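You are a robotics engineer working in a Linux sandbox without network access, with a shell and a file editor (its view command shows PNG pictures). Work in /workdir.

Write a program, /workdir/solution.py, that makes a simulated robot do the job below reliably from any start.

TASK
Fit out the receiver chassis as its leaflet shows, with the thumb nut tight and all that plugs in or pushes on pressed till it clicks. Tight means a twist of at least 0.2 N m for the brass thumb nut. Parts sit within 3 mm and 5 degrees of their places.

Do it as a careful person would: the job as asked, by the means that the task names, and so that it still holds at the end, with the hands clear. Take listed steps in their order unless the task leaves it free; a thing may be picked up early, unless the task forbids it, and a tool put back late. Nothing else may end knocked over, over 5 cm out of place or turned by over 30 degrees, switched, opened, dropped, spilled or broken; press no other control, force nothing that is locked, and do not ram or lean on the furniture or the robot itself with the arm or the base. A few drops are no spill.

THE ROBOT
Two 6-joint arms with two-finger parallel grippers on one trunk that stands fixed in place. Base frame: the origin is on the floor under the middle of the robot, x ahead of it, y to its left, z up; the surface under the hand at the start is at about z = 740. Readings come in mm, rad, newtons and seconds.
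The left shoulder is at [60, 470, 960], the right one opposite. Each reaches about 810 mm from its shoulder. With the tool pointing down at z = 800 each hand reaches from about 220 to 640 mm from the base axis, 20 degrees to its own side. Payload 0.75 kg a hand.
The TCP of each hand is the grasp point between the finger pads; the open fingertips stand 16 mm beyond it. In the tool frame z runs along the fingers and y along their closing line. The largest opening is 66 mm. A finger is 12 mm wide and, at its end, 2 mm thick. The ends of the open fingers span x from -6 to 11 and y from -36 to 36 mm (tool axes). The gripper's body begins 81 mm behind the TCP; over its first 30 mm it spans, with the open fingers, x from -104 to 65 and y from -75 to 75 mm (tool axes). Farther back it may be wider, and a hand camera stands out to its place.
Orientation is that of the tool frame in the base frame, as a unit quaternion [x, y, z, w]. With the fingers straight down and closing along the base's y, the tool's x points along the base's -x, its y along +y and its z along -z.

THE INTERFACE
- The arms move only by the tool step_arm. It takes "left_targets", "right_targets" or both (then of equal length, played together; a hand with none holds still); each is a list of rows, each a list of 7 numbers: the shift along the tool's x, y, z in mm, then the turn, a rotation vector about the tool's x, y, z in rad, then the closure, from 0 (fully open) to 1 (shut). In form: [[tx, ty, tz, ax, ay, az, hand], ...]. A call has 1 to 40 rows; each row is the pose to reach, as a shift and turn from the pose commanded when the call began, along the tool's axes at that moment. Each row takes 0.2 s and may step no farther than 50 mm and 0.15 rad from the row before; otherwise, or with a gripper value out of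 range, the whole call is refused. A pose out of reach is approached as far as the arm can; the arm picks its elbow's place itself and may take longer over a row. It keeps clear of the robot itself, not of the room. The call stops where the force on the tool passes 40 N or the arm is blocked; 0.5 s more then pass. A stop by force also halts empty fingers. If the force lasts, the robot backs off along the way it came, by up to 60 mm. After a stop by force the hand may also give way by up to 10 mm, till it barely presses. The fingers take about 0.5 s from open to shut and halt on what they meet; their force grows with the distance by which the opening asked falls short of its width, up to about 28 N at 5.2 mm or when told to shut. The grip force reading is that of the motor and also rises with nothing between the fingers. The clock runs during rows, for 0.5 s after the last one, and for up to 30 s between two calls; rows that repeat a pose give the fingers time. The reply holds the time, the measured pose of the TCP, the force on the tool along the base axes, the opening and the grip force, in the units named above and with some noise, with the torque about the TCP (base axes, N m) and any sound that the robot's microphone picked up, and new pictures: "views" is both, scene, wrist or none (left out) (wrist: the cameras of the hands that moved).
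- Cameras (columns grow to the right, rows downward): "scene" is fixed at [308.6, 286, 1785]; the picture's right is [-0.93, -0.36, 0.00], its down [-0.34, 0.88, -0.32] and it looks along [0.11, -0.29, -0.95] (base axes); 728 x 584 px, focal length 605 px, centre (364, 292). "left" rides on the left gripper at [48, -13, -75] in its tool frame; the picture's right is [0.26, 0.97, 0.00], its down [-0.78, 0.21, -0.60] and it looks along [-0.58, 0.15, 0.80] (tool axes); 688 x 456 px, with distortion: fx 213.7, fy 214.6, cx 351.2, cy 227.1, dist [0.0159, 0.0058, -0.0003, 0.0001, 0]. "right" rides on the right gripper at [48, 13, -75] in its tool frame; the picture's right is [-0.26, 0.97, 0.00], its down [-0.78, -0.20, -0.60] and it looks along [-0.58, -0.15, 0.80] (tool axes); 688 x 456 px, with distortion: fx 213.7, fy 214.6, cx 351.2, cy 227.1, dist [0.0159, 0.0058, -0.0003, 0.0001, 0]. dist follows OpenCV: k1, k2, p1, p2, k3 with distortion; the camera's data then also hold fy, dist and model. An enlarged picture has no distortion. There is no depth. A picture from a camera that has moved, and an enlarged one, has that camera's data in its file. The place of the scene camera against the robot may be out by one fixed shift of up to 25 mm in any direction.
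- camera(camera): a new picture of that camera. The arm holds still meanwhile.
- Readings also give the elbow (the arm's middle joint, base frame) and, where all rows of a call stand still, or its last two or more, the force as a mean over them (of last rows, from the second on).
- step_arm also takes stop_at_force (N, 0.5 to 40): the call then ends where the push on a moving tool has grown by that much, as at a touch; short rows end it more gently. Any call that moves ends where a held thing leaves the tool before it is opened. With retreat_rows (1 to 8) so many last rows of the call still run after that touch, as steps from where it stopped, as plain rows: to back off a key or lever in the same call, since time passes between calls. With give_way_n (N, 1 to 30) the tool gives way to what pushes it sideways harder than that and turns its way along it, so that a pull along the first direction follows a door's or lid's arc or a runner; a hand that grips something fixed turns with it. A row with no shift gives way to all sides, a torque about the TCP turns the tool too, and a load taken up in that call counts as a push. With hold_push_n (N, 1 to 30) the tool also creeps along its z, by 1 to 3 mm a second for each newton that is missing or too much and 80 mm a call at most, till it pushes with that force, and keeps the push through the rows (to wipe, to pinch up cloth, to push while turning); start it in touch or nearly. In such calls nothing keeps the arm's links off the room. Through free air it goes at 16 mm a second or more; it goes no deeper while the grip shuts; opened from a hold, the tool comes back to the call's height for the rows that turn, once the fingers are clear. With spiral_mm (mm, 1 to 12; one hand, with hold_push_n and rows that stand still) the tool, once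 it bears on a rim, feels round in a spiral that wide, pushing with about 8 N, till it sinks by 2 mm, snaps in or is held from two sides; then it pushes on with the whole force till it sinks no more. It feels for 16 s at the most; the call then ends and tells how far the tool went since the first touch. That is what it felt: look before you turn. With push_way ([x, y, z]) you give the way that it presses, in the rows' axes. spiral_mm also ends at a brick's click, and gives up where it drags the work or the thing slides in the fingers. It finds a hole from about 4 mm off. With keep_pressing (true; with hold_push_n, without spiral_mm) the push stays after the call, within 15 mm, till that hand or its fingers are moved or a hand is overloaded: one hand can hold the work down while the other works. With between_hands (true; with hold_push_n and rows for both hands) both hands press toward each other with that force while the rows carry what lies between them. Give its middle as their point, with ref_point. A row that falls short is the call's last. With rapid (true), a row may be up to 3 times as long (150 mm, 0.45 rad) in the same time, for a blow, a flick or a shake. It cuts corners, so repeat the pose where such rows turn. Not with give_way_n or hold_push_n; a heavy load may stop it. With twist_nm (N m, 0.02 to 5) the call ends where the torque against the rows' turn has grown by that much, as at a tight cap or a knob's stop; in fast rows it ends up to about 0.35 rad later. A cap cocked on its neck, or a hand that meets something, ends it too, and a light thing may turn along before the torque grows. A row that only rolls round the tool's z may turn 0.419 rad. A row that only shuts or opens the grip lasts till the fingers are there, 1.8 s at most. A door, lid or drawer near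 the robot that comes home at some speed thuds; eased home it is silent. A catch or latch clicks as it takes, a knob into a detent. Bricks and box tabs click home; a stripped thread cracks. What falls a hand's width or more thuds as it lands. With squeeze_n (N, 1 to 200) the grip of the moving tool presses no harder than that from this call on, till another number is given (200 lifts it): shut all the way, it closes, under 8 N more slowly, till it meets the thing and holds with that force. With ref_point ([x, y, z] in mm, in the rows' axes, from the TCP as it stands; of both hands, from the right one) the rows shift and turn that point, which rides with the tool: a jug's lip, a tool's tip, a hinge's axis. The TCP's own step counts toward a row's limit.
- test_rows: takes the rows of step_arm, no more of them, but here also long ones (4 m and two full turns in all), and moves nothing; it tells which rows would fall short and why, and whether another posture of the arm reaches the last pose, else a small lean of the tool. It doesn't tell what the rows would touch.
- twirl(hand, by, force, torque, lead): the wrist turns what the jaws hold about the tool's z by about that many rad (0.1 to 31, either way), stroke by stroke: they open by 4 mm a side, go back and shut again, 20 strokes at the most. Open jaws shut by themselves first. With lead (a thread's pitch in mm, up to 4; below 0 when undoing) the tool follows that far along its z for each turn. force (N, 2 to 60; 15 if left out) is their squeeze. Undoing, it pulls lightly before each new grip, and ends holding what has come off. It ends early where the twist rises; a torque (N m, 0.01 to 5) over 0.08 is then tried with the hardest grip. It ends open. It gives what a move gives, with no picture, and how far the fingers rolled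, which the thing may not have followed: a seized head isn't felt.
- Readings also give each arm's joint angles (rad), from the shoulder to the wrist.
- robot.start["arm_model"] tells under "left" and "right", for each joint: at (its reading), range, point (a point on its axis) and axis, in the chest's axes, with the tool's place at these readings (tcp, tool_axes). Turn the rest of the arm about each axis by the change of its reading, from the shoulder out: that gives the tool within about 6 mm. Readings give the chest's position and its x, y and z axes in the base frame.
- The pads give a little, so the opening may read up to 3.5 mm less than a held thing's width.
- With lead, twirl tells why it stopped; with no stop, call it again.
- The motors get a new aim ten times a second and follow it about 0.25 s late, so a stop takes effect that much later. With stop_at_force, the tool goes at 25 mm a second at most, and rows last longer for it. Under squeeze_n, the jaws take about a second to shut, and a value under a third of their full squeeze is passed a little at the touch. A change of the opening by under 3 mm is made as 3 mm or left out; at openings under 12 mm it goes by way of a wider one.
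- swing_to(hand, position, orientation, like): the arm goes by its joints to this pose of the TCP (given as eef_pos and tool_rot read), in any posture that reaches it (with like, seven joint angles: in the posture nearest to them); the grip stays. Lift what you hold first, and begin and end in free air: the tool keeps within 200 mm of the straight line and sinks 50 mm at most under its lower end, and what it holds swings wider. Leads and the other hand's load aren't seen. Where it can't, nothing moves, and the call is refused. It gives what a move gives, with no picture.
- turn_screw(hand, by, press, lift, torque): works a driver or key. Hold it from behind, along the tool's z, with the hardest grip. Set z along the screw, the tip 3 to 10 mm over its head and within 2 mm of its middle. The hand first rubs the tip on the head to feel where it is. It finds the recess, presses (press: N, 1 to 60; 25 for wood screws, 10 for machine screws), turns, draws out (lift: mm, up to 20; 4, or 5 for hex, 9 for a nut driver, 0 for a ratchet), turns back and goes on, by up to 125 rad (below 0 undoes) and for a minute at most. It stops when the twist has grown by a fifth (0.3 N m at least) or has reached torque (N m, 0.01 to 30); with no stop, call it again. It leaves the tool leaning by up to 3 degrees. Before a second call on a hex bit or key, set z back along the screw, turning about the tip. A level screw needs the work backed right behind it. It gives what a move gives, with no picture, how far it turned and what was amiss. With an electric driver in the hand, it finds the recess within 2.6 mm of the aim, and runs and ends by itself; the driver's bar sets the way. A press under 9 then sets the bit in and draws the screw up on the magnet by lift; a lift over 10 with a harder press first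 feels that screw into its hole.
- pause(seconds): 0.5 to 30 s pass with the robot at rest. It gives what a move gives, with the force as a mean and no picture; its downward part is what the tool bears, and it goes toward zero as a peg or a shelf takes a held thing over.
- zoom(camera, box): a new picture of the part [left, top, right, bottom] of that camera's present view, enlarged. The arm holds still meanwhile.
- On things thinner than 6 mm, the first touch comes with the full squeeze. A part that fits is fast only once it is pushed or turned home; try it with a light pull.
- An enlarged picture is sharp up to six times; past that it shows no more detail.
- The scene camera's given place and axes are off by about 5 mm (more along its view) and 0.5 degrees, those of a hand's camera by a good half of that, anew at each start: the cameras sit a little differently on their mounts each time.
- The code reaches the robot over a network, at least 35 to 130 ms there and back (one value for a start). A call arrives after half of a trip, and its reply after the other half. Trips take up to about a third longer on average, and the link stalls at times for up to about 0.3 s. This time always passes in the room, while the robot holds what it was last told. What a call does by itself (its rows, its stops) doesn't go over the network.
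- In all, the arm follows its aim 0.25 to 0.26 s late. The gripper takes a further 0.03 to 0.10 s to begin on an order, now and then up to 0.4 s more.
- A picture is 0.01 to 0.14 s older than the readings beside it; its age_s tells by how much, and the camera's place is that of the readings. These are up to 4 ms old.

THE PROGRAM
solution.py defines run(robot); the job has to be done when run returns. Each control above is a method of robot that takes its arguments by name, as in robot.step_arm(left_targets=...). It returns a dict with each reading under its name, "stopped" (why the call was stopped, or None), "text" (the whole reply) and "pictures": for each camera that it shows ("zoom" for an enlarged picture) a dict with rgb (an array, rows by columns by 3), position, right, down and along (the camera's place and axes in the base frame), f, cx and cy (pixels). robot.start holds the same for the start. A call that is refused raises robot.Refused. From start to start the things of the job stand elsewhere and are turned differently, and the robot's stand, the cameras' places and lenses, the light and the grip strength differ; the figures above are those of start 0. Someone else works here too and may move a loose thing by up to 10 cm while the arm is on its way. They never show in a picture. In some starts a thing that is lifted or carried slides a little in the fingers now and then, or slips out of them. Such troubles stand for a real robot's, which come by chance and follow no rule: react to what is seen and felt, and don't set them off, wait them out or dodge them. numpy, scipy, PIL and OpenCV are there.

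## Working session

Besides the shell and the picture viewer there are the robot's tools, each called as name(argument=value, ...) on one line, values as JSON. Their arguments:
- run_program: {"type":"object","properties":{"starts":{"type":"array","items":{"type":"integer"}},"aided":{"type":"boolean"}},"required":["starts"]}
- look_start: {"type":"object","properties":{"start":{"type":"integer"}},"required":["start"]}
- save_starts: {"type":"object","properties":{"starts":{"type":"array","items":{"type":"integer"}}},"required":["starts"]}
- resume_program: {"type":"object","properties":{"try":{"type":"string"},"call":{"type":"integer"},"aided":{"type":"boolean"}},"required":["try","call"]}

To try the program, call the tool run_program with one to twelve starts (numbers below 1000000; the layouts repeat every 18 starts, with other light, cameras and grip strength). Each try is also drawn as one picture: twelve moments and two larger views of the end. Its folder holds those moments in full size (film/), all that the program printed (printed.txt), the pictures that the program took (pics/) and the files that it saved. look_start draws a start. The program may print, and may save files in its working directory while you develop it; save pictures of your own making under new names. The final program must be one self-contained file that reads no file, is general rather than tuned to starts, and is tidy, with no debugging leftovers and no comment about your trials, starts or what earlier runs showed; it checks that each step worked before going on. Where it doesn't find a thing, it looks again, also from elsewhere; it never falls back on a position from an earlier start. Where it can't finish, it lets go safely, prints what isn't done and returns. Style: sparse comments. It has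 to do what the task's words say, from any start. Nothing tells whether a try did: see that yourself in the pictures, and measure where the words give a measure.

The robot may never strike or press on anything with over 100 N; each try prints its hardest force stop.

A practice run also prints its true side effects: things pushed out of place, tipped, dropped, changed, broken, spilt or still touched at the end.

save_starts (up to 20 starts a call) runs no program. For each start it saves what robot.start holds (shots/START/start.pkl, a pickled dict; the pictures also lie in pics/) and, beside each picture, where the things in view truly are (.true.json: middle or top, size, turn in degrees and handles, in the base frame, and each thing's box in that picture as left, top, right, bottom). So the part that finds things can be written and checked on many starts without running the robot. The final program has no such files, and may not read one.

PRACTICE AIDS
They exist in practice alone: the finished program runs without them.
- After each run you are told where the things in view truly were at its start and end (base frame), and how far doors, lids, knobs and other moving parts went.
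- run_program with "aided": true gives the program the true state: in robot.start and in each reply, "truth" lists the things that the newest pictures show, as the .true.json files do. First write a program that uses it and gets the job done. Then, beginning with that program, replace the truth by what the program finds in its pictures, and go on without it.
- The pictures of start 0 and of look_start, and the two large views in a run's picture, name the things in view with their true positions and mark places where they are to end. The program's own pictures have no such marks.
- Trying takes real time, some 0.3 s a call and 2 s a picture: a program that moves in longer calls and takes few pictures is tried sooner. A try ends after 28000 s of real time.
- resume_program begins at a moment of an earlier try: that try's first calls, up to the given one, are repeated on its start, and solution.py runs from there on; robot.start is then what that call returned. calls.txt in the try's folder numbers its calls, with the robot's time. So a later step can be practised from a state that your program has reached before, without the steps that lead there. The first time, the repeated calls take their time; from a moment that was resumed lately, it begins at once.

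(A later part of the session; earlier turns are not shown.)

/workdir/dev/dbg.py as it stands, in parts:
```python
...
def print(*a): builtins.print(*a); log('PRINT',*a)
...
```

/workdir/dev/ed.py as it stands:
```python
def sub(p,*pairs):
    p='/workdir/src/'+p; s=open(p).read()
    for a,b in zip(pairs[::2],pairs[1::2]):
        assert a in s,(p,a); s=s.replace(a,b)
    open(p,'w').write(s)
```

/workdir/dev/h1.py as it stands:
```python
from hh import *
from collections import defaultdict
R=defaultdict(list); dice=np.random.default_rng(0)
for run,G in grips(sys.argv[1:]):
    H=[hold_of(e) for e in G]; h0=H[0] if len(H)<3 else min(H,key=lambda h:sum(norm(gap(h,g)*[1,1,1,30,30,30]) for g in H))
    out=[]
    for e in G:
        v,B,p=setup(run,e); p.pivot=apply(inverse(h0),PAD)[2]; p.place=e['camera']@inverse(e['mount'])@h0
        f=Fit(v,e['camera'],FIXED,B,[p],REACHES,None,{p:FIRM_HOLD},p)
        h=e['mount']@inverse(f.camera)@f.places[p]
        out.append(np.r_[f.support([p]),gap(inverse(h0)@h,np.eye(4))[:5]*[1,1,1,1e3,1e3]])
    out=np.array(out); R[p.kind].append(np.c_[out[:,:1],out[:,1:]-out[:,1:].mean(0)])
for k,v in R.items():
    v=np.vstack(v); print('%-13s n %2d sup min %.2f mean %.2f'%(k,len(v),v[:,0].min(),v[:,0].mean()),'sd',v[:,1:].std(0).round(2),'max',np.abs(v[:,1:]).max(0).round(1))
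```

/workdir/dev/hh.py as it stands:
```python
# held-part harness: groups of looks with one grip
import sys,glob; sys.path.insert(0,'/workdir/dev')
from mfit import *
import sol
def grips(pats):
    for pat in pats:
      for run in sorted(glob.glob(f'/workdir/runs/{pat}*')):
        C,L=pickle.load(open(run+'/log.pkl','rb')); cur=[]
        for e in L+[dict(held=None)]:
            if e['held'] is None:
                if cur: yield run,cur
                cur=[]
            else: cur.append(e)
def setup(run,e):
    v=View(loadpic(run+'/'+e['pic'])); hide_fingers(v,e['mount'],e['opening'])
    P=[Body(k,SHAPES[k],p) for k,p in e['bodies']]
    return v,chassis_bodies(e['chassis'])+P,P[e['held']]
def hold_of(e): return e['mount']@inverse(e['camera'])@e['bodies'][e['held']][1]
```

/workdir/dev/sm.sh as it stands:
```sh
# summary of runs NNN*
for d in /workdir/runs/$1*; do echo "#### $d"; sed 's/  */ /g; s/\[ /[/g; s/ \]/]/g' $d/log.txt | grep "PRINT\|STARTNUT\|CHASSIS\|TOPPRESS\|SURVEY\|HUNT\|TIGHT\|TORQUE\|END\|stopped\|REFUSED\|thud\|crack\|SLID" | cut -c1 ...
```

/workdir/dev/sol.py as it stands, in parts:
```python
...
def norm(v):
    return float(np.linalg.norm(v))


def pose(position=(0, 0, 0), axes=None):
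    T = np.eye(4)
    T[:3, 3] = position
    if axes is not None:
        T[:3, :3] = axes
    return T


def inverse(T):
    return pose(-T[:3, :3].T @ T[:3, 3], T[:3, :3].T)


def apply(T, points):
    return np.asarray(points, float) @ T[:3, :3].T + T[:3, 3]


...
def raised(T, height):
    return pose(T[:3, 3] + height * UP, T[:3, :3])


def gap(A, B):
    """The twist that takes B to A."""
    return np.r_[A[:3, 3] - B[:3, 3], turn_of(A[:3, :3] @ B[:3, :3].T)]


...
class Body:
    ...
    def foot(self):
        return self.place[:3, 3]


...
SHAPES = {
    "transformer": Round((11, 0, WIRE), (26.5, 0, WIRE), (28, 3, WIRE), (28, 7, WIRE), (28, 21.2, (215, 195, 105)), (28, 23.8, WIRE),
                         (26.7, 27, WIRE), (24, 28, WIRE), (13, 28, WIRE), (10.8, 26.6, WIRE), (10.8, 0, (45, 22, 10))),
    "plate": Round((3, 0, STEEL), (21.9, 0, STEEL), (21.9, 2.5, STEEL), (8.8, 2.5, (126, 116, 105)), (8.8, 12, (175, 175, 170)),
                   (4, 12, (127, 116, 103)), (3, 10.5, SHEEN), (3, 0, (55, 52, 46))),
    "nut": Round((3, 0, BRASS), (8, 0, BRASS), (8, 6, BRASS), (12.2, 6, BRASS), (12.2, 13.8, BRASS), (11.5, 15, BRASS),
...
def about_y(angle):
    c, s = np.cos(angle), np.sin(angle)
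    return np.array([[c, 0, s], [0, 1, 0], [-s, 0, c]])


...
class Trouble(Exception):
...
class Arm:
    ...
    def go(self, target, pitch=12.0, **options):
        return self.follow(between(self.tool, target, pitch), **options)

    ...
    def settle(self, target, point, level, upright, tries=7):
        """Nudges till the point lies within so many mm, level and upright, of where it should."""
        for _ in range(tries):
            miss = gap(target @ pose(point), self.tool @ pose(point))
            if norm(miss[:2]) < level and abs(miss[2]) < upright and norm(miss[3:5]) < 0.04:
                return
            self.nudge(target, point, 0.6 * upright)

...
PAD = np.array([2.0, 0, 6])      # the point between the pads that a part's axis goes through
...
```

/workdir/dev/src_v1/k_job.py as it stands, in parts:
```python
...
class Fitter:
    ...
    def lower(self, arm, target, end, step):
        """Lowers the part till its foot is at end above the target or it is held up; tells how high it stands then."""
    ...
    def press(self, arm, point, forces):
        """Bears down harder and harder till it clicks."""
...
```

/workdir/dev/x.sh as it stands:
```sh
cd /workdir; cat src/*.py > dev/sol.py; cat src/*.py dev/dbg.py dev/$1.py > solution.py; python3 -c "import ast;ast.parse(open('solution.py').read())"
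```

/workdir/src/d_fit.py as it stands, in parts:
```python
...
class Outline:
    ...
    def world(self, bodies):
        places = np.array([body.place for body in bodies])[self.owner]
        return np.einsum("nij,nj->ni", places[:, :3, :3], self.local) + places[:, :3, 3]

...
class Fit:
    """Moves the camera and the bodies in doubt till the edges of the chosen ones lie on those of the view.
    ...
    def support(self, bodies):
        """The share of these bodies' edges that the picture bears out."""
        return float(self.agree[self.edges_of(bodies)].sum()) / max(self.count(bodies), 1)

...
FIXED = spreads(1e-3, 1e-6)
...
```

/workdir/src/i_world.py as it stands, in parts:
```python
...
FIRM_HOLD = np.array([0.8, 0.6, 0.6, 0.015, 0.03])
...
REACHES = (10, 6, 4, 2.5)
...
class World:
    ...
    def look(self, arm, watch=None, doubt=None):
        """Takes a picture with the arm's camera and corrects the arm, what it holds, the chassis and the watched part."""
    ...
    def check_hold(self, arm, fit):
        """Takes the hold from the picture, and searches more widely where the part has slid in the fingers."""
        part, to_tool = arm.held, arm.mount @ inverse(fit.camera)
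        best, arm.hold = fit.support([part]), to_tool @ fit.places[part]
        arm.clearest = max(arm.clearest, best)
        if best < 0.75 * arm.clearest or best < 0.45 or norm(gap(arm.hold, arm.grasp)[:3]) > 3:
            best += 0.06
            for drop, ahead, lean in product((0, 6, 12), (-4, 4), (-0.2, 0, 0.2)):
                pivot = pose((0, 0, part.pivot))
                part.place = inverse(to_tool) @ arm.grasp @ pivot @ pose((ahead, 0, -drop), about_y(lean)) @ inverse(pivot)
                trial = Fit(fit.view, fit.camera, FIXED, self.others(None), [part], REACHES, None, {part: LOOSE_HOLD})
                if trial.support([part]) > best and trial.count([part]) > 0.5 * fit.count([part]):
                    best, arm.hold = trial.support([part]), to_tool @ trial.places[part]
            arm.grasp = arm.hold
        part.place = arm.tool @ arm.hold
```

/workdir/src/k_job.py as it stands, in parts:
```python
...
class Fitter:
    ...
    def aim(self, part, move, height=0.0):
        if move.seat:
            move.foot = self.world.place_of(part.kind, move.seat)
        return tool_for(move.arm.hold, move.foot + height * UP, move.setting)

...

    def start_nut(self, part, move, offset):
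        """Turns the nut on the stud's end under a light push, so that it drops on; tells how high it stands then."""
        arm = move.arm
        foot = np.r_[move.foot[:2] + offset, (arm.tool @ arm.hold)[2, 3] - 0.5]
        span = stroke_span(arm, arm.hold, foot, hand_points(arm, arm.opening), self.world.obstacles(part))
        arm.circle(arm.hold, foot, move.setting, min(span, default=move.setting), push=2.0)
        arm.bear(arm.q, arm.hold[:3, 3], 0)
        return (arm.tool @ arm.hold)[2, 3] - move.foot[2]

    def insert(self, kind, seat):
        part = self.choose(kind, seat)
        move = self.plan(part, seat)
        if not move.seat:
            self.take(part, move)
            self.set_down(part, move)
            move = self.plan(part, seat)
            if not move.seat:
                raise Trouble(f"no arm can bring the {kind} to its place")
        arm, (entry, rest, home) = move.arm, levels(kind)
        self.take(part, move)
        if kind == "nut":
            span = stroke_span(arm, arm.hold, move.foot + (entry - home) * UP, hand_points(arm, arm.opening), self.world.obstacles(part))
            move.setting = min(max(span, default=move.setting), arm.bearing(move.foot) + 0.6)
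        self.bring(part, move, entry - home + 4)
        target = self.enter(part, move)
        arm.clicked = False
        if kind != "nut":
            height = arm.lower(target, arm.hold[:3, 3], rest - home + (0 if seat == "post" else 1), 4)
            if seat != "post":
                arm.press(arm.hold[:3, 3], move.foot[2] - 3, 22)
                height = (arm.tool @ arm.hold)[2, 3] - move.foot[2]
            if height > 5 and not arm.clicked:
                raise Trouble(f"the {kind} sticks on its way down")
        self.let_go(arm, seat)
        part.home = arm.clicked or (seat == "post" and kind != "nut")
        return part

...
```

```bash
cd /workdir && python3 - <<'E'
import sys; sys.path.insert(0,'dev')
from ed import sub
sub('i_world.py','''            best += 0.06
''','''            best = max(best + 0.1, 0.5)
''')
sub('k_job.py','''        if kind != "nut":
            height = arm.lower(target, arm.hold[:3, 3], rest - home + (0 if seat == "post" else 1), 4)
            if seat != "post":
                arm.press(arm.hold[:3, 3], move.foot[2] - 3, 22)
                height = (arm.tool @ arm.hold)[2, 3] - move.foot[2]
            if height > 5 and not arm.clicked:
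                raise Trouble(f"the {kind} sticks on its way down")
''','''        if kind != "nut":
            self.slide_down(part, move, target, rest - home + (seat != "post"))
        if seat != "post":
            arm.press(arm.hold[:3, 3], move.foot[2] - 3, 22)
        if kind != "nut" and not arm.clicked and (arm.tool @ arm.hold)[2, 3] > move.foot[2] + 5:
            raise Trouble(f"the {kind} sticks on its way down")
''','''    def start_nut(''','''    def slide_down(self, part, move, target, rest):
        """Lowers the entered part to where it rests, and sets it straight where it jams on the way."""
        arm = move.arm
        for _ in range(3):
            height = arm.lower(target, arm.hold[:3, 3], rest, 4)
            if height < rest + 5 or arm.clicked:
                return
            arm.go(raised(arm.tool, 4), views="wrist")
            self.world.look(arm)
            target = self.aim(part, move)
            arm.settle(raised(target, height + 3), arm.hold[:3, 3], 0.7, 2, tries=3)

    def start_nut(''')
E
cat > dev/h2.py <<'E'
from hh import *
from collections import defaultdict
import types
R=defaultdict(list); dice=np.random.default_rng(0)
for run,G in grips(sys.argv[2:]):
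    H=[hold_of(e) for e in G]; h0=H[0] if len(H)<3 else min(H,key=lambda h:sum(norm(gap(h,g)*[1,1,1,30,30,30]) for g in H))
    for e in G[::2]:
        v,B,p=setup(run,e); p.pivot=apply(inverse(h0),PAD)[2]; W=e['camera']@inverse(e['mount']); p.place=W@h0
        f=Fit(v,e['camera'],FIXED,B,[p],REACHES,None,{p:FIRM_HOLD},p); h1=inverse(W)@f.places[p]; s1=f.support([p])
        k=float(sys.argv[1]); pv=pose((0,0,p.pivot)); sl=k*np.array([dice.uniform(-3,3),dice.uniform(0,8),dice.uniform(-.2,.2)])
        g=h1@inverse(pv@pose((sl[0],0,-sl[1]),about_y(sl[2]))@inverse(pv))
        p.place=W@g; f=Fit(v,e['camera'],FIXED,B,[p],REACHES,None,{p:FIRM_HOLD},p)
        arm=types.SimpleNamespace(held=p,mount=e['mount'],grasp=g,clearest=s1,tool=W)
        w=World(None); w.fixed=[b for b in B if b.kind not in SHAPES]; w.parts=[b for b in B if b.kind in SHAPES]
        w.check_hold(arm,f); d=gap(inverse(h1)@arm.hold,np.eye(4))
        R[p.kind].append((norm(d[:2]),abs(d[2]),norm(d[3:5])*1e3))
for k,v in R.items():
    v=np.array(v); print('%-13s n %2d'%(k,len(v)),'foot',np.sort(v[:,0])[::-1][:7].round(1),'z',np.sort(v[:,1])[::-1][:4].round(1),'lean',np.sort(v[:,2])[::-1][:5].round())
E
sh dev/x.sh full; cd dev; (time python3 h2.py 1 031) > /tmp/a 2>&1 & (cd /workdir/dev; python3 h2.py 0.4 031 >/tmp/b 2>&1); wait; cat /tmp/a /tmp/b
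```

```text
transformer   n  8 foot [0.9 0.4 0.3 0.3 0.3 0.2 0.1] z [0.4 0.3 0.2 0.2] lean [13.  5.  4.  4.  4.]
plate         n 11 foot [2.1 2.  1.9 1.9 1.7 1.7 1.7] z [0.8 0.7 0.5 0.4] lean [76. 64. 61. 52. 32.]
nut           n  8 foot [2.2 1.5 1.3 0.9 0.6 0.6 0.2] z [2.5 0.8 0.8 0.7] lean [101.  28.  27.  25.  24.]
black knob    n 16 foot [1.2 0.5 0.3 0.3 0.3 0.2 0.2] z [1.5 0.5 0.3 0.3] lean [76. 35. 17.  9.  8.]
brown knob    n  8 foot [0.6 0.1 0.1 0.1 0.1 0.1 0.1] z [0.4 0.1 0.1 0.1] lean [25.  5.  4.  4.  4.]
voltage plug  n 11 foot [1.1 1.  0.4 0.4 0.3 0.3 0.2] z [1.8 1.6 1.3 0.9] lean [93. 84. 84. 82. 82.]
green coil    n  8 foot [0.8 0.6 0.2 0.1 0.1 0.1 0.1] z [1.4 0.4 0.4 0.3] lean [32. 28.  9.  8.  5.]
yellow coil   n  8 foot [8.8 1.7 0.6 0.1 0.1 0.1 0. ] z [7.1 5.9 2.7 0.2] lean [135. 104.  39.   9.   4.]
red coil      n 12 foot [0.4 0.3 0.1 0.1 0.  0.  0. ] z [1.3 0.7 0.2 0.1] lean [28. 14.  6.  5.  4.]
capacitor     n 10 foot [2.6 1.5 0.9 0.5 0.1 0.1 0.1] z [3.1 1.5 1.1 0.4] lean [39. 17. 14.  4.  4.]
copper can    n 16 foot [0.2 0.1 0.1 0.1 0.1 0.1 0.1] z [0.3 0.2 0.2 0.2] lean [9. 8. 8. 7. 7.]
short tube    n 16 foot [1.6 0.4 0.3 0.2 0.1 0.1 0.1] z [0.8 0.7 0.6 0.3] lean [60. 17. 13. 10.  6.]
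screen        n 16 foot [2.2 0.3 0.1 0.1 0.1 0.1 0.1] z [1.6 0.3 0.3 0.2] lean [39. 14. 11.  6.  5.]
tall tube     n  8 foot [6.2 0.1 0.1 0.1 0.1 0.1 0.1] z [0.5 0.5 0.3 0.2] lean [52. 14.  9.  8.  8.]
yellow tube   n  8 foot [0.7 0.2 0.2 0.2 0.1 0.  0. ] z [1.7 0.6 0.5 0.4] lean [33. 17. 10.  5.  3.]
red tube      n  8 foot [1.9 1.7 0.3 0.2 0.1 0.1 0.1] z [1.3 1.2 0.7 0.5] lean [44. 40.  9.  5.  5.]

real	1m19.515s
user	1m19.156s
sys	0m0.078s
transformer   n  8 foot [2.6 1.6 1.1 1.  0.5 0.5 0.3] z [1.7 0.6 0.6 0.5] lean [44. 44. 24. 13.  5.]
plate         n 11 foot [2.8 1.8 1.2 0.6 0.6 0.5 0.5] z [2.8 1.8 1.5 1.4] lean [74. 66. 50. 50. 34.]
nut           n  8 foot [2.8 1.9 1.2 0.7 0.5 0.4 0.3] z [1.6 1.1 1.  0.7] lean [78. 68. 65. 39. 37.]
black knob    n 16 foot [1.4 1.2 0.9 0.9 0.7 0.6 0.6] z [1.8 1.8 1.5 1.1] lean [60. 58. 57. 54. 50.]
brown knob    n  8 foot [0.6 0.5 0.3 0.3 0.2 0.1 0. ] z [0.6 0.5 0.2 0.2] lean [35. 14. 10.  8.  8.]
voltage plug  n 11 foot [2.4 2.2 1.8 1.8 0.6 0.5 0.4] z [1.9 1.6 1.6 1.5] lean [85. 69. 59. 45. 42.]
green coil    n  8 foot [1.  0.6 0.4 0.4 0.2 0.2 0.1] z [1.3 1.1 0.8 0.7] lean [22. 19. 16. 10.  8.]
yellow coil   n  8 foot [4.  2.  1.3 0.3 0.1 0.1 0.1] z [2.3 2.  1.6 1. ] lean [66. 22. 14.  6.  6.]
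red coil      n 12 foot [1.3 0.8 0.4 0.3 0.2 0.2 0.1] z [1.7 0.7 0.6 0.4] lean [30. 11.  9.  9.  6.]
capacitor     n 10 foot [5.  3.3 1.3 0.2 0.2 0.1 0.1] z [3.3 2.5 1.6 0.4] lean [75. 50. 11.  6.  6.]
copper can    n 16 foot [0.5 0.4 0.3 0.3 0.3 0.2 0.2] z [1.1 0.7 0.6 0.6] lean [13. 13. 12. 11. 11.]
short tube    n 16 foot [1.1 1.  1.  1.  0.9 0.9 0.4] z [2.  1.5 1.4 1.3] lean [31. 20. 17. 15. 15.]
screen        n 16 foot [2.5 2.4 2.3 2.2 1.1 1.1 0.2] z [1.9 0.6 0.6 0.6] lean [35. 30. 27. 21. 13.]
tall tube     n  8 foot [3.3 3.2 2.4 0.2 0.2 0.1 0.1] z [2.5 2.  2.  0.5] lean [48. 22. 15. 12. 11.]
yellow tube   n  8 foot [2.2 2.2 2.1 0.8 0.8 0.3 0.1] z [2.6 1.7 1.3 1.3] lean [39. 35. 32. 27. 12.]
red tube      n  8 foot [1.9 1.4 1.  0.4 0.3 0.2 0.1] z [2.3 2.1 0.8 0.8] lean [35. 23. 10. 10.  8.]
```

```bash
cd /workdir && sh dev/x.sh full
```

```text
(no output)
```

run_program(starts=[20,21,22,23,24,27,28,29,30,32,33,34])

```text
start 20: the program ran to its end; ended at 1494 s after 734 calls; force stops 0; side effects: none; picture: runs/032_start20/film.png
truly, at the start (base frame, mm): ring transformer middle [379.0, 222.0, 754.0], turned -90.0 degrees; clamping plate middle [390.0, 339.0, 746.0], turned -98.0 degrees; brass thumb nut middle [473.0, 234.0, 747.0], turned -116.0 degrees; small black knob middle [327.0, -84.0, 749.0], turned -126.0 degrees; small black knob middle [431.0, -214.0, 749.0], turned -107.0 degrees; brown tuning knob middle [363.0, -271.0, 749.0], turned -125.0 degrees; cream voltage plug middle [487.0, 315.0, 758.0], turned -108.0 degrees; red coil middle [501.0, -194.0, 769.0], turned -60.0 degrees; yellow coil middle [622.0, -298.0, 769.0], turned -39.0 degrees; green coil middle [531.0, -268.0, 769.0], turned 24.0 degrees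; copper coil can middle [581.0, -190.0, 775.0], turned 62.0 degrees; copper coil can middle [584.0, 313.0, 775.0], turned 87.0 degrees; big blue capacitor middle [584.0, 224.0, 778.0], turned 133.0 degrees; short clear tube middle [643.0, 264.0, 778.0], turned 173.0 degrees; short clear tube middle [641.0, -227.0, 778.0], turned 175.0 degrees; silver screening can middle [695.0, -204.0, 781.0], turned -92.0 degrees
truly, at the end (base frame, mm): ring transformer middle [603.0, 135.0, 801.0], turned -124.0 degrees; clamping plate middle [602.0, 135.0, 821.0], turned -126.0 degrees; brass thumb nut middle [603.0, 135.0, 835.0], turned -50.0 degrees; small black knob middle [477.0, 1.0, 799.0], turned -111.0 degrees; small black knob middle [477.0, -51.0, 799.0], turned -59.0 degrees; brown tuning knob middle [477.0, -105.0, 799.0], turned -64.0 degrees; cream voltage plug middle [607.0, 69.0, 806.0], turned -64.0 degrees; red coil middle [479.0, 155.0, 817.0], turned 6.0 degrees; yellow coil middle [479.0, 107.0, 817.0], turned 45.0 degrees; green coil middle [479.0, 59.0, 817.0], turned 21.0 degrees; copper coil can middle [543.0, -57.0, 823.0], turned 73.0 degrees; copper coil can middle [543.0, 47.0, 823.0], turned 92.0 degrees; big blue capacitor middle [607.0, -47.0, 826.0], turned 153.0 degrees; short clear tube middle [543.0, -5.0, 826.0], turned 146.0 degrees; short clear tube middle [543.0, -109.0, 826.0], turned -170.0 degrees; silver screening can middle [543.0, -5.0, 828.0], turned -43.0 degrees

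start 21: the program ran to its end; ended at 1575 s after 784 calls; force stops 0; side effects: none; picture: runs/032_start21/film.png
truly, at the start (base frame, mm): ring transformer middle [340.0, 174.0, 754.0], turned -79.0 degrees; clamping plate middle [372.0, 306.0, 746.0], turned -85.0 degrees; brass thumb nut middle [496.0, 241.0, 747.0], turned -98.0 degrees; small black knob middle [353.0, -73.0, 749.0], turned -76.0 degrees; small black knob middle [444.0, -255.0, 749.0], turned -106.0 degrees; brown tuning knob middle [366.0, -167.0, 749.0], turned -105.0 degrees; cream voltage plug middle [509.0, 293.0, 758.0], turned -94.0 degrees; red coil middle [506.0, -192.0, 769.0], turned -58.0 degrees; yellow coil middle [561.0, -308.0, 769.0], turned -3.0 degrees; green coil middle [501.0, -287.0, 769.0], turned 27.0 degrees; copper coil can middle [582.0, -198.0, 775.0], turned 50.0 degrees; copper coil can middle [574.0, 315.0, 775.0], turned 106.0 degrees; big blue capacitor middle [579.0, 246.0, 778.0], turned 120.0 degrees; short clear tube middle [676.0, 160.0, 778.0], turned 165.0 degrees; short clear tube middle [631.0, -271.0, 778.0], turned -160.0 degrees; silver screening can middle [693.0, -89.0, 781.0], turned -118.0 degrees
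truly, at the end (base frame, mm): ring transformer middle [604.0, 135.0, 801.0], turned -14.0 degrees; clamping plate middle [603.0, 135.0, 821.0], turned -45.0 degrees; brass thumb nut middle [604.0, 135.0, 835.0], turned -17.0 degrees; small black knob middle [477.0, 1.0, 799.0], turned -64.0 degrees; small black knob middle [477.0, -51.0, 799.0], turned -60.0 degrees; brown tuning knob middle [477.0, -105.0, 799.0], turned -92.0 degrees; cream voltage plug middle [608.0, 69.0, 806.0], turned -49.0 degrees; red coil middle [480.0, 155.0, 817.0], turned -9.0 degrees; yellow coil middle [480.0, 107.0, 817.0], turned 81.0 degrees; green coil middle [480.0, 59.0, 817.0], turned 86.0 degrees; copper coil can middle [543.0, -57.0, 823.0], turned 63.0 degrees; copper coil can middle [544.0, 47.0, 823.0], turned 80.0 degrees; big blue capacitor middle [607.0, -47.0, 826.0], turned 89.0 degrees; short clear tube middle [543.0, -5.0, 826.0], turned 145.0 degrees; short clear tube middle [543.0, -109.0, 826.0], turned -144.0 degrees; silver screening can middle [543.0, -5.0, 828.0], turned -86.0 degrees

start 22: the program ran to its end; ended at 1575 s after 726 calls; force stops 0; side effects: none; picture: runs/032_start22/film.png
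truly, at the start (base frame, mm): ring transformer middle [414.0, 247.0, 754.0], turned -88.0 degrees; clamping plate middle [434.0, 356.0, 746.0], turned -67.0 degrees; brass thumb nut middle [400.0, 173.0, 747.0], turned -125.0 degrees; small black knob middle [397.0, -80.0, 749.0], turned -63.0 degrees; small black knob middle [424.0, -175.0, 749.0], turned -59.0 degrees; brown tuning knob middle [334.0, -184.0, 749.0], turned -62.0 degrees; cream voltage plug middle [503.0, 349.0, 758.0], turned -71.0 degrees; red coil middle [512.0, -187.0, 769.0], turned -47.0 degrees; yellow coil middle [572.0, -256.0, 769.0], turned -24.0 degrees; green coil middle [510.0, -260.0, 769.0], turned 31.0 degrees; copper coil can middle [578.0, -192.0, 775.0], turned 58.0 degrees; copper coil can middle [566.0, 350.0, 775.0], turned 103.0 degrees; big blue capacitor middle [588.0, 233.0, 778.0], turned 138.0 degrees; short clear tube middle [641.0, 229.0, 778.0], turned 179.0 degrees; short clear tube middle [657.0, -225.0, 778.0], turned 178.0 degrees; silver screening can middle [710.0, -192.0, 781.0], turned -90.0 degrees
truly, at the end (base frame, mm): ring transformer middle [604.0, 135.0, 801.0], turned -135.0 degrees; clamping plate middle [604.0, 135.0, 821.0], turned -120.0 degrees; brass thumb nut middle [604.0, 135.0, 835.0], turned -139.0 degrees; small black knob middle [477.0, 1.0, 799.0], turned -54.0 degrees; small black knob middle [477.0, -51.0, 799.0], turned -86.0 degrees; brown tuning knob middle [477.0, -105.0, 799.0], turned -48.0 degrees; cream voltage plug middle [608.0, 69.0, 806.0], turned -113.0 degrees; red coil middle [480.0, 155.0, 817.0], turned -2.0 degrees; yellow coil middle [480.0, 107.0, 817.0], turned 57.0 degrees; green coil middle [480.0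, 59.0, 817.0], turned 87.0 degrees; copper coil can middle [543.0, -57.0, 823.0], turned 72.0 degrees; copper coil can middle [544.0, 47.0, 823.0], turned 45.0 degrees; big blue capacitor middle [607.0, -47.0, 826.0], turned 149.0 degrees; short clear tube middle [543.0, -5.0, 826.0], turned 145.0 degrees; short clear tube middle [543.0, -109.0, 826.0], turned -167.0 degrees; silver screening can middle [543.0, -5.0, 828.0], turned -32.0 degrees

start 23: the program ran to its end; ended at 1489 s after 724 calls; force stops 0; side effects: none; picture: runs/032_start23/film.png
truly, at the start (base frame, mm): ring transformer middle [329.0, 143.0, 754.0], turned -69.0 degrees; clamping plate middle [338.0, 225.0, 746.0], turned -107.0 degrees; brass thumb nut middle [541.0, 253.0, 747.0], turned -128.0 degrees; small black knob middle [476.0, -194.0, 749.0], turned -83.0 degrees; small black knob middle [336.0, -154.0, 749.0], turned -59.0 degrees; brown tuning knob middle [395.0, -292.0, 749.0], turned -67.0 degrees; cream voltage plug middle [478.0, 292.0, 758.0], turned -92.0 degrees; red coil middle [391.0, -184.0, 769.0], turned -51.0 degrees; yellow coil middle [586.0, -298.0, 769.0], turned -26.0 degrees; green coil middle [526.0, -277.0, 769.0], turned 1.0 degrees; copper coil can middle [578.0, -192.0, 775.0], turned 58.0 degrees; copper coil can middle [567.0, 351.0, 775.0], turned 76.0 degrees; big blue capacitor middle [454.0, 237.0, 778.0], turned 112.0 degrees; short clear tube middle [689.0, 174.0, 778.0], turned 151.0 degrees; short clear tube middle [654.0, -277.0, 778.0], turned -151.0 degrees; silver screening can middle [690.0, -119.0, 781.0], turned -82.0 degrees
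truly, at the end (base frame, mm): ring transformer middle [601.0, 136.0, 801.0], turned 11.0 degrees; clamping plate middle [600.0, 137.0, 821.0], turned -62.0 degrees; brass thumb nut middle [601.0, 136.0, 835.0], turned -114.0 degrees; small black knob middle [477.0, -51.0, 799.0], turned -67.0 degrees; small black knob middle [476.0, 1.0, 799.0], turned -43.0 degrees; brown tuning knob middle [477.0, -105.0, 799.0], turned -3.0 degrees; cream voltage plug middle [605.0, 70.0, 806.0], turned -33.0 degrees; red coil middle [477.0, 155.0, 817.0], turned -57.0 degrees; yellow coil middle [477.0, 107.0, 817.0], turned 62.0 degrees; green coil middle [478.0, 59.0, 817.0], turned 61.0 degrees; copper coil can middle [543.0, -56.0, 823.0], turned 71.0 degrees; copper coil can middle [542.0, 48.0, 823.0], turned 49.0 degrees; big blue capacitor middle [607.0, -46.0, 826.0], turned 121.0 degrees; short clear tube middle [542.0, -4.0, 826.0], turned 122.0 degrees; short clear tube middle [543.0, -108.0, 826.0], turned -131.0 degrees; silver screening can middle [542.0, -4.0, 828.0], turned -31.0 degrees

start 24: the program ran to its end; ended at 1595 s after 816 calls; force stops 0; side effects: none; picture: runs/032_start24/film.png
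truly, at the start (base frame, mm): ring transformer middle [359.0, 171.0, 754.0], turned -63.0 degrees; clamping plate middle [367.0, 261.0, 746.0], turned -82.0 degrees; brass thumb nut middle [455.0, 251.0, 747.0], turned -71.0 degrees; small black knob middle [342.0, -76.0, 749.0], turned -71.0 degrees; small black knob middle [410.0, -125.0, 749.0], turned -106.0 degrees; brown tuning knob middle [337.0, -212.0, 749.0], turned -106.0 degrees; cream voltage plug middle [513.0, 310.0, 758.0], turned -94.0 degrees; red coil middle [507.0, -194.0, 769.0], turned -46.0 degrees; yellow coil middle [572.0, -274.0, 769.0], turned -25.0 degrees; green coil middle [521.0, -283.0, 769.0], turned -2.0 degrees; copper coil can middle [572.0, -191.0, 775.0], turned 70.0 degrees; copper coil can middle [576.0, 311.0, 775.0], turned 92.0 degrees; big blue capacitor middle [573.0, 245.0, 778.0], turned 134.0 degrees; short clear tube middle [631.0, 262.0, 778.0], turned -169.0 degrees; short clear tube middle [636.0, -261.0, 778.0], turned -156.0 degrees; silver screening can middle [710.0, -192.0, 781.0], turned -90.0 degrees
truly, at the end (base frame, mm): ring transformer middle [602.0, 136.0, 801.0], turned -1.0 degrees; clamping plate middle [601.0, 136.0, 821.0], turned -23.0 degrees; brass thumb nut middle [602.0, 136.0, 835.0], turned -89.0 degrees; small black knob middle [476.0, 1.0, 799.0], turned -66.0 degrees; small black knob middle [477.0, -51.0, 799.0], turned -64.0 degrees; brown tuning knob middle [477.0, -105.0, 799.0], turned -100.0 degrees; cream voltage plug middle [606.0, 70.0, 806.0], turned -52.0 degrees; red coil middle [478.0, 155.0, 817.0], turned 3.0 degrees; yellow coil middle [478.0, 107.0, 817.0], turned 59.0 degrees; green coil middle [478.0, 59.0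, 817.0], turned 60.0 degrees; copper coil can middle [543.0, -56.0, 823.0], turned 84.0 degrees; copper coil can middle [542.0, 48.0, 823.0], turned 56.0 degrees; big blue capacitor middle [607.0, -46.0, 826.0], turned 95.0 degrees; short clear tube middle [543.0, -4.0, 826.0], turned 169.0 degrees; short clear tube middle [543.0, -108.0, 826.0], turned -136.0 degrees; silver screening can middle [543.0, -4.0, 828.0], turned -5.0 degrees
brown knob: the brown knob isn't where it was

start 27: the program did not end by itself; ended at 12 s after 12 calls; force stops 0; side effects: none; picture: runs/032_start27/film.png
truly, at the start (base frame, mm): ring transformer middle [352.0, 176.0, 754.0], turned -99.0 degrees; clamping plate middle [348.0, 310.0, 746.0], turned -60.0 degrees; brass thumb nut middle [438.0, 230.0, 747.0], turned -68.0 degrees; small black knob middle [320.0, -126.0, 749.0], turned -82.0 degrees; small black knob middle [465.0, -269.0, 749.0], turned -90.0 degrees; brown tuning knob middle [377.0, -192.0, 749.0], turned -97.0 degrees; cream voltage plug middle [492.0, 315.0, 758.0], turned -67.0 degrees; red coil middle [499.0, -177.0, 769.0], turned -51.0 degrees; yellow coil middle [596.0, -277.0, 769.0], turned -4.0 degrees; green coil middle [515.0, -243.0, 769.0], turned 32.0 degrees; copper coil can middle [578.0, -192.0, 775.0], turned 58.0 degrees; copper coil can middle [572.0, 298.0, 775.0], turned 105.0 degrees; big blue capacitor middle [584.0, 239.0, 778.0], turned 130.0 degrees; short clear tube middle [699.0, 136.0, 778.0], turned 146.0 degrees; short clear tube middle [649.0, -272.0, 778.0], turned -147.0 degrees; silver screening can middle [689.0, -201.0, 781.0], turned -85.0 degrees
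truly, at the end (base frame, mm): ring transformer middle [352.0, 176.0, 754.0], turned -99.0 degrees; clamping plate middle [348.0, 310.0, 746.0], turned -60.0 degrees; brass thumb nut middle [438.0, 230.0, 747.0], turned -68.0 degrees; small black knob middle [320.0, -126.0, 749.0], turned -82.0 degrees; small black knob middle [465.0, -269.0, 749.0], turned -90.0 degrees; brown tuning knob middle [377.0, -192.0, 749.0], turned -97.0 degrees; cream voltage plug middle [492.0, 315.0, 758.0], turned -67.0 degrees; red coil middle [499.0, -177.0, 769.0], turned -51.0 degrees; yellow coil middle [596.0, -277.0, 769.0], turned -4.0 degrees; green coil middle [515.0, -243.0, 769.0], turned 32.0 degrees; copper coil can middle [578.0, -192.0, 775.0], turned 58.0 degrees; copper coil can middle [572.0, 298.0, 775.0], turned 105.0 degrees; big blue capacitor middle [584.0, 239.0, 778.0], turned 130.0 degrees; short clear tube middle [699.0, 136.0, 778.0], turned 146.0 degrees; short clear tube middle [649.0, -272.0, 778.0], turned -147.0 degrees; silver screening can middle [689.0, -201.0, 781.0], turned -85.0 degrees

start 28: the program ran to its end; ended at 1617 s after 827 calls; force stops 0; side effects: none; picture: runs/032_start28/film.png
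truly, at the start (base frame, mm): ring transformer middle [358.0, 142.0, 754.0], turned -68.0 degrees; clamping plate middle [361.0, 324.0, 746.0], turned -76.0 degrees; brass thumb nut middle [439.0, 262.0, 747.0], turned -90.0 degrees; small black knob middle [396.0, -48.0, 749.0], turned -96.0 degrees; small black knob middle [329.0, -170.0, 749.0], turned -99.0 degrees; brown tuning knob middle [424.0, -290.0, 749.0], turned -115.0 degrees; cream voltage plug middle [429.0, 306.0, 758.0], turned -84.0 degrees; red coil middle [513.0, -181.0, 769.0], turned -59.0 degrees; yellow coil middle [575.0, -255.0, 769.0], turned -10.0 degrees; green coil middle [517.0, -307.0, 769.0], turned 34.0 degrees; copper coil can middle [578.0, -192.0, 775.0], turned 58.0 degrees; copper coil can middle [582.0, 336.0, 775.0], turned 88.0 degrees; big blue capacitor middle [566.0, 235.0, 778.0], turned 141.0 degrees; short clear tube middle [680.0, 218.0, 778.0], turned 169.0 degrees; short clear tube middle [651.0, -273.0, 778.0], turned -137.0 degrees; silver screening can middle [690.0, -110.0, 781.0], turned -93.0 degrees
truly, at the end (base frame, mm): ring transformer middle [603.0, 134.0, 801.0], turned -15.0 degrees; clamping plate middle [603.0, 136.0, 821.0], turned -51.0 degrees; brass thumb nut middle [603.0, 135.0, 835.0], turned -8.0 degrees; small black knob middle [477.0, 1.0, 799.0], turned -89.0 degrees; small black knob middle [477.0, -51.0, 799.0], turned -83.0 degrees; brown tuning knob middle [477.0, -105.0, 799.0], turned -50.0 degrees; cream voltage plug middle [607.0, 69.0, 806.0], turned -37.0 degrees; red coil middle [479.0, 155.0, 817.0], turned 6.0 degrees; yellow coil middle [479.0, 107.0, 817.0], turned 11.0 degrees; green coil middle [479.0, 59.0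, 817.0], turned 106.0 degrees; copper coil can middle [543.0, -57.0, 823.0], turned 72.0 degrees; copper coil can middle [543.0, 47.0, 823.0], turned 64.0 degrees; big blue capacitor middle [607.0, -47.0, 826.0], turned 137.0 degrees; short clear tube middle [543.0, -5.0, 826.0], turned 140.0 degrees; short clear tube middle [543.0, -109.0, 826.0], turned -117.0 degrees; silver screening can middle [543.0, -5.0, 828.0], turned -57.0 degrees

start 29: the program ran to its end; ended at 1579 s after 779 calls; force stops 0; side effects: none; picture: runs/032_start29/film.png
truly, at the start (base frame, mm): ring transformer middle [348.0, 211.0, 754.0], turned -113.0 degrees; clamping plate middle [459.0, 229.0, 746.0], turned -71.0 degrees; brass thumb nut middle [516.0, 238.0, 747.0], turned -90.0 degrees; small black knob middle [338.0, -154.0, 749.0], turned -59.0 degrees; small black knob middle [354.0, -229.0, 749.0], turned -103.0 degrees; brown tuning knob middle [460.0, -284.0, 749.0], turned -90.0 degrees; cream voltage plug middle [451.0, 304.0, 758.0], turned -97.0 degrees; red coil middle [508.0, -177.0, 769.0], turned -55.0 degrees; yellow coil middle [583.0, -257.0, 769.0], turned -16.0 degrees; green coil middle [522.0, -282.0, 769.0], turned 38.0 degrees; copper coil can middle [575.0, -198.0, 775.0], turned 56.0 degrees; copper coil can middle [521.0, 354.0, 775.0], turned 104.0 degrees; big blue capacitor middle [569.0, 224.0, 778.0], turned 129.0 degrees; short clear tube middle [685.0, 193.0, 778.0], turned 158.0 degrees; short clear tube middle [638.0, -254.0, 778.0], turned -164.0 degrees; silver screening can middle [696.0, -104.0, 781.0], turned -94.0 degrees
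truly, at the end (base frame, mm): ring transformer middle [602.0, 134.0, 801.0], turned -52.0 degrees; clamping plate middle [602.0, 135.0, 821.0], turned -31.0 degrees; brass thumb nut middle [603.0, 135.0, 835.0], turned -53.0 degrees; small black knob middle [477.0, 0.0, 799.0], turned -53.0 degrees; small black knob middle [477.0, -52.0, 799.0], turned -138.0 degrees; brown tuning knob middle [477.0, -106.0, 799.0], turned -71.0 degrees; cream voltage plug middle [607.0, 69.0, 806.0], turned -51.0 degrees; red coil middle [479.0, 154.0, 817.0], turned -12.0 degrees; yellow coil middle [479.0, 106.0, 817.0], turned 7.0 degrees; green coil middle [479.0, 58.0, 817.0], turned 39.0 degrees; copper coil can middle [543.0, -58.0, 823.0], turned 69.0 degrees; copper coil can middle [543.0, 46.0, 823.0], turned 48.0 degrees; big blue capacitor middle [607.0, -47.0, 826.0], turned 130.0 degrees; short clear tube middle [543.0, -6.0, 826.0], turned 129.0 degrees; short clear tube middle [543.0, -110.0, 826.0], turned -148.0 degrees; silver screening can middle [543.0, -6.0, 828.0], turned -58.0 degrees

start 30: the program did not end by itself; ended at 12 s after 12 calls; force stops 0; side effects: none; picture: runs/032_start30/film.png
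truly, at the start (base frame, mm): ring transformer middle [342.0, 122.0, 754.0], turned -76.0 degrees; clamping plate middle [400.0, 338.0, 746.0], turned -96.0 degrees; brass thumb nut middle [467.0, 224.0, 747.0], turned -77.0 degrees; small black knob middle [361.0, -175.0, 749.0], turned -80.0 degrees; small black knob middle [426.0, -175.0, 749.0], turned -91.0 degrees; brown tuning knob middle [321.0, -232.0, 749.0], turned -98.0 degrees; cream voltage plug middle [563.0, 346.0, 758.0], turned -67.0 degrees; red coil middle [503.0, -185.0, 769.0], turned -47.0 degrees; yellow coil middle [580.0, -269.0, 769.0], turned -8.0 degrees; green coil middle [487.0, -297.0, 769.0], turned 12.0 degrees; copper coil can middle [579.0, -196.0, 775.0], turned 53.0 degrees; copper coil can middle [586.0, 291.0, 775.0], turned 86.0 degrees; big blue capacitor middle [571.0, 226.0, 778.0], turned 137.0 degrees; short clear tube middle [642.0, 257.0, 778.0], turned 137.0 degrees; short clear tube middle [630.0, -305.0, 778.0], turned -170.0 degrees; silver screening can middle [704.0, -178.0, 781.0], turned -88.0 degrees
truly, at the end (base frame, mm): ring transformer middle [342.0, 122.0, 754.0], turned -76.0 degrees; clamping plate middle [400.0, 338.0, 746.0], turned -96.0 degrees; brass thumb nut middle [467.0, 224.0, 747.0], turned -77.0 degrees; small black knob middle [361.0, -175.0, 749.0], turned -80.0 degrees; small black knob middle [426.0, -175.0, 749.0], turned -91.0 degrees; brown tuning knob middle [321.0, -232.0, 749.0], turned -98.0 degrees; cream voltage plug middle [563.0, 346.0, 758.0], turned -67.0 degrees; red coil middle [503.0, -185.0, 769.0], turned -47.0 degrees; yellow coil middle [580.0, -269.0, 769.0], turned -8.0 degrees; green coil middle [487.0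, -297.0, 769.0], turned 12.0 degrees; copper coil can middle [579.0, -196.0, 775.0], turned 53.0 degrees; copper coil can middle [586.0, 291.0, 775.0], turned 86.0 degrees; big blue capacitor middle [571.0, 226.0, 778.0], turned 137.0 degrees; short clear tube middle [642.0, 257.0, 778.0], turned 137.0 degrees; short clear tube middle [630.0, -305.0, 778.0], turned -170.0 degrees; silver screening can middle [704.0, -178.0, 781.0], turned -88.0 degrees

start 32: the program ran to its end; ended at 319 s after 117 calls; force stops 0; side effects: none; picture: runs/032_start32/film.png
truly, at the start (base frame, mm): ring transformer middle [323.0, 203.0, 754.0], turned -67.0 degrees; clamping plate middle [386.0, 296.0, 746.0], turned -96.0 degrees; brass thumb nut middle [510.0, 221.0, 747.0], turned -86.0 degrees; small black knob middle [458.0, -181.0, 749.0], turned -94.0 degrees; small black knob middle [478.0, -247.0, 749.0], turned -85.0 degrees; brown tuning knob middle [327.0, -229.0, 749.0], turned -83.0 degrees; cream voltage plug middle [531.0, 341.0, 758.0], turned -99.0 degrees; red coil middle [507.0, -199.0, 769.0], turned -75.0 degrees; yellow coil middle [590.0, -296.0, 769.0], turned -47.0 degrees; green coil middle [395.0, -158.0, 769.0], turned 26.0 degrees; copper coil can middle [580.0, -186.0, 775.0], turned 66.0 degrees; copper coil can middle [459.0, 252.0, 775.0], turned 78.0 degrees; big blue capacitor middle [568.0, 241.0, 778.0], turned 127.0 degrees; short clear tube middle [696.0, 157.0, 778.0], turned 156.0 degrees; short clear tube middle [647.0, -282.0, 778.0], turned -164.0 degrees; silver screening can middle [708.0, -172.0, 781.0], turned -82.0 degrees
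truly, at the end (base frame, mm): ring transformer middle [604.0, 135.0, 801.0], turned -5.0 degrees; clamping plate middle [603.0, 136.0, 821.0], turned -61.0 degrees; brass thumb nut middle [510.0, 221.0, 747.0], turned -86.0 degrees; small black knob middle [458.0, -181.0, 749.0], turned -94.0 degrees; small black knob middle [478.0, -247.0, 749.0], turned -85.0 degrees; brown tuning knob middle [327.0, -229.0, 749.0], turned -83.0 degrees; cream voltage plug middle [531.0, 341.0, 758.0], turned -99.0 degrees; red coil middle [507.0, -199.0, 769.0], turned -75.0 degrees; yellow coil middle [590.0, -296.0, 769.0], turned -47.0 degrees; green coil middle [395.0, -158.0, 769.0], turned 26.0 degrees; copper coil can middle [580.0, -186.0, 775.0], turned 66.0 degrees; copper coil can middle [459.0, 252.0, 775.0], turned 78.0 degrees; big blue capacitor middle [568.0, 241.0, 778.0], turned 127.0 degrees; short clear tube middle [696.0, 157.0, 778.0], turned 156.0 degrees; short clear tube middle [647.0, -282.0, 778.0], turned -164.0 degrees; silver screening can middle [708.0, -172.0, 781.0], turned -82.0 degrees
nut: no arm can bring the nut to its place
nut: no arm can bring the nut to its place
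nut: no arm can bring the nut to its place
nut: no arm can bring the nut to its place
nut: no arm can bring the nut to its place
Stopped: no arm can bring the nut to its place. Not done: nut (post), black knob (volume), black knob (tone), brown knob (tuning), voltage plug (volts), green coil (short), yellow coil (medium), red coil (long), capacitor (32uF), copper can (IF2), copper can (IF1), short tube (EF1), short tube (EF2), screen (EF1), screen (EF2), tall tube (EL3), yellow tube (AZ1), red tube (ECH3)

start 33: the program ran to its end; ended at 1604 s after 830 calls; force stops 0; side effects: none; picture: runs/032_start33/film.png
truly, at the start (base frame, mm): ring transformer middle [355.0, 117.0, 754.0], turned -89.0 degrees; clamping plate middle [415.0, 306.0, 746.0], turned -103.0 degrees; brass thumb nut middle [461.0, 237.0, 747.0], turned -124.0 degrees; small black knob middle [406.0, -73.0, 749.0], turned -91.0 degrees; small black knob middle [329.0, -177.0, 749.0], turned -61.0 degrees; brown tuning knob middle [394.0, -298.0, 749.0], turned -85.0 degrees; cream voltage plug middle [521.0, 302.0, 758.0], turned -113.0 degrees; red coil middle [389.0, -150.0, 769.0], turned -71.0 degrees; yellow coil middle [570.0, -272.0, 769.0], turned 13.0 degrees; green coil middle [503.0, -210.0, 769.0], turned 5.0 degrees; copper coil can middle [578.0, -192.0, 775.0], turned 58.0 degrees; copper coil can middle [582.0, 339.0, 775.0], turned 111.0 degrees; big blue capacitor middle [581.0, 224.0, 778.0], turned 130.0 degrees; short clear tube middle [579.0, 280.0, 778.0], turned 169.0 degrees; short clear tube middle [655.0, -239.0, 778.0], turned -161.0 degrees; silver screening can middle [681.0, -153.0, 781.0], turned -102.0 degrees
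truly, at the end (base frame, mm): ring transformer middle [599.0, 138.0, 801.0], turned -19.0 degrees; clamping plate middle [599.0, 138.0, 821.0], turned -67.0 degrees; brass thumb nut middle [598.0, 138.0, 835.0], turned -62.0 degrees; small black knob middle [475.0, 2.0, 799.0], turned -92.0 degrees; small black knob middle [476.0, -50.0, 799.0], turned -45.0 degrees; brown tuning knob middle [477.0, -104.0, 799.0], turned -24.0 degrees; cream voltage plug middle [604.0, 72.0, 806.0], turned -62.0 degrees; red coil middle [474.0, 156.0, 817.0], turned -77.0 degrees; yellow coil middle [475.0, 108.0, 817.0], turned 36.0 degrees; green coil middle [476.0, 60.0, 817.0], turned -3.0 degrees; copper coil can middle [542.0, -55.0, 823.0], turned 59.0 degrees; copper coil can middle [540.0, 49.0, 823.0], turned 83.0 degrees; big blue capacitor middle [606.0, -44.0, 826.0], turned 163.0 degrees; short clear tube middle [541.0, -3.0, 826.0], turned 163.0 degrees; short clear tube middle [543.0, -107.0, 826.0], turned -135.0 degrees; silver screening can middle [541.0, -3.0, 828.0], turned -64.0 degrees

start 34: the program ran to its end; ended at 1503 s after 720 calls; force stops 0; side effects: none; picture: runs/032_start34/film.png
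truly, at the start (base frame, mm): ring transformer middle [349.0, 227.0, 754.0], turned -78.0 degrees; clamping plate middle [414.0, 337.0, 746.0], turned -82.0 degrees; brass thumb nut middle [420.0, 213.0, 747.0], turned -86.0 degrees; small black knob middle [349.0, -125.0, 749.0], turned -125.0 degrees; small black knob middle [454.0, -222.0, 749.0], turned -98.0 degrees; brown tuning knob middle [434.0, -281.0, 749.0], turned -93.0 degrees; cream voltage plug middle [471.0, 231.0, 758.0], turned -80.0 degrees; red coil middle [396.0, -193.0, 769.0], turned -27.0 degrees; yellow coil middle [585.0, -295.0, 769.0], turned 2.0 degrees; green coil middle [519.0, -245.0, 769.0], turned 26.0 degrees; copper coil can middle [576.0, -180.0, 775.0], turned 59.0 degrees; copper coil can middle [575.0, 297.0, 775.0], turned 104.0 degrees; big blue capacitor middle [587.0, 235.0, 778.0], turned 135.0 degrees; short clear tube middle [655.0, 223.0, 778.0], turned 171.0 degrees; short clear tube middle [647.0, -198.0, 778.0], turned 175.0 degrees; silver screening can middle [707.0, -184.0, 781.0], turned -87.0 degrees
truly, at the end (base frame, mm): ring transformer middle [604.0, 134.0, 801.0], turned -20.0 degrees; clamping plate middle [603.0, 135.0, 821.0], turned -135.0 degrees; brass thumb nut middle [604.0, 135.0, 835.0], turned -104.0 degrees; small black knob middle [477.0, 1.0, 799.0], turned -110.0 degrees; small black knob middle [477.0, -51.0, 799.0], turned -125.0 degrees; brown tuning knob middle [477.0, -105.0, 799.0], turned -36.0 degrees; cream voltage plug middle [607.0, 69.0, 806.0], turned -26.0 degrees; red coil middle [480.0, 155.0, 817.0], turned -41.0 degrees; yellow coil middle [480.0, 107.0, 817.0], turned 87.0 degrees; green coil middle [479.0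, 59.0, 817.0], turned 80.0 degrees; copper coil can middle [543.0, -57.0, 823.0], turned 69.0 degrees; copper coil can middle [543.0, 47.0, 823.0], turned 82.0 degrees; big blue capacitor middle [607.0, -47.0, 826.0], turned 177.0 degrees; short clear tube middle [543.0, -5.0, 826.0], turned 139.0 degrees; short clear tube middle [543.0, -109.0, 826.0], turned -173.0 degrees; silver screening can middle [543.0, -5.0, 828.0], turned -42.0 degrees
```

```bash
cd /workdir; sh dev/sm.sh 032 150 | grep -v TORQUE; tail -20 runs/032_start27/printed.txt
```

```text
#### /workdir/runs/032_start20
[12] SURVEY [555. 25.5] 0.000 missing [] weak []
[257] TIGHT 0.34 60 grip 33.8
[734] END t [1493.9] cpu 48
snaps 17 done 20
#### /workdir/runs/032_start21
[12] SURVEY [550.5 30.] 0.009 missing [] weak []
[273] TIGHT 0.37 74 grip 33.7
[784] END t [1574.7] cpu 52
snaps 17 done 20
#### /workdir/runs/032_start22
[12] SURVEY [547.5 34.5] 0.000 missing [] weak []
[236] TIGHT 0.34 51 grip 33.5
[385] look r ov 0.69 ch 0.68/564 d 5.3 10 CHASSIS [1.4 2.5 -1.2] | held 0.54/189 [-0.1 0.1 0.3] [10. 0.]
[386] look r ov 0.71 ch 0.71/498 d 4.5 11 CHASSIS [-1.8 -2. 2.6] | held 0.54/189 [-0.2 0.1 0.3] [13. 1.]
[726] END t [1575.0] cpu 52
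snaps 17 done 20
#### /workdir/runs/032_start23
[12] SURVEY [535.5 13.5] 0.009 missing [] weak []
[274] TIGHT 0.33 71 grip 28.6
[724] END t [1488.5] cpu 48
snaps 17 done 20
#### /workdir/runs/032_start24
[12] SURVEY [552. 25.5] 0.000 missing [] weak []
[278] TIGHT 0.31 73 grip 23.4
[308] TOPPRESS black knob
[345] PRINT brown knob: the brown knob isn't where it was
[357] SURVEY [551.4 26.1] 0.005 missing [] weak []
[725] TOPPRESS screen
[816] END t [1595.2] cpu 66
snaps 17 done 20
#### /workdir/runs/032_start27
snaps 0 done 0
#### /workdir/runs/032_start28
[12] SURVEY [543. 30.] -0.009 missing [] weak []
[84] STARTNUT 9.0
[103] STARTNUT 8.5
[286] TIGHT 0.28 74 grip 29.6
[367] TOPPRESS brown knob
[827] END t [1617.1] cpu 53
snaps 17 done 20
#### /workdir/runs/032_start29
[12] SURVEY [547.5 19.5] -0.009 missing [] weak []
[307] TIGHT 0.40 107 grip 33.7
[779] END t [1579.2] cpu 52
snaps 17 done 20
#### /workdir/runs/032_start30
snaps 0 done 0
#### /workdir/runs/032_start32
[12] SURVEY [550.5 15.] 0.000 missing [] weak []
[74] PRINT nut: no arm can bring the nut to its place
[87] SURVEY [550.5 15.] -0.000 missing [] weak []
[87] PRINT nut: no arm can bring the nut to its place
[97] SURVEY [550.5 15.] -0.000 missing [] weak []
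[97] PRINT nut: no arm can bring the nut to its place
[107] SURVEY [550.5 15.] -0.000 missing [] weak []
[107] PRINT nut: no arm can bring the nut to its place
[117] SURVEY [550.5 15.] -0.000 missing [] weak []
[117] PRINT nut: no arm can bring the nut to its place
[117] PRINT Stopped: no arm can bring the nut to its place. Not done: nut (post), black knob (volume), black knob (tone), brown knob (tuning), voltage
[117] END t [222.6] cpu 283
snaps 0 done 2
#### /workdir/runs/032_start33
[12] SURVEY [538.5 30.] 0.000 missing [] weak []
[255] look l ov 0.70 ch 0.68/596 d 0.7 4 CHASSIS [-0.4 0.2 16.9] | nut 0.65/63 d [-2.4 1.2 0.3]
[263] TIGHT 0.08 80 grip 32.6
[350] TIGHT 0.32 84 grip 32.5
[430] TOPPRESS brown knob
[830] END t [1604.4] cpu 51
snaps 17 done 20
#### /workdir/runs/032_start34
[12] SURVEY [552. 22.5] -0.009 missing [] weak []
[258] TIGHT 0.34 64 grip 27.4
[627] TOPPRESS screen
[720] END t [1502.6] cpu 50
snaps 17 done 20
```

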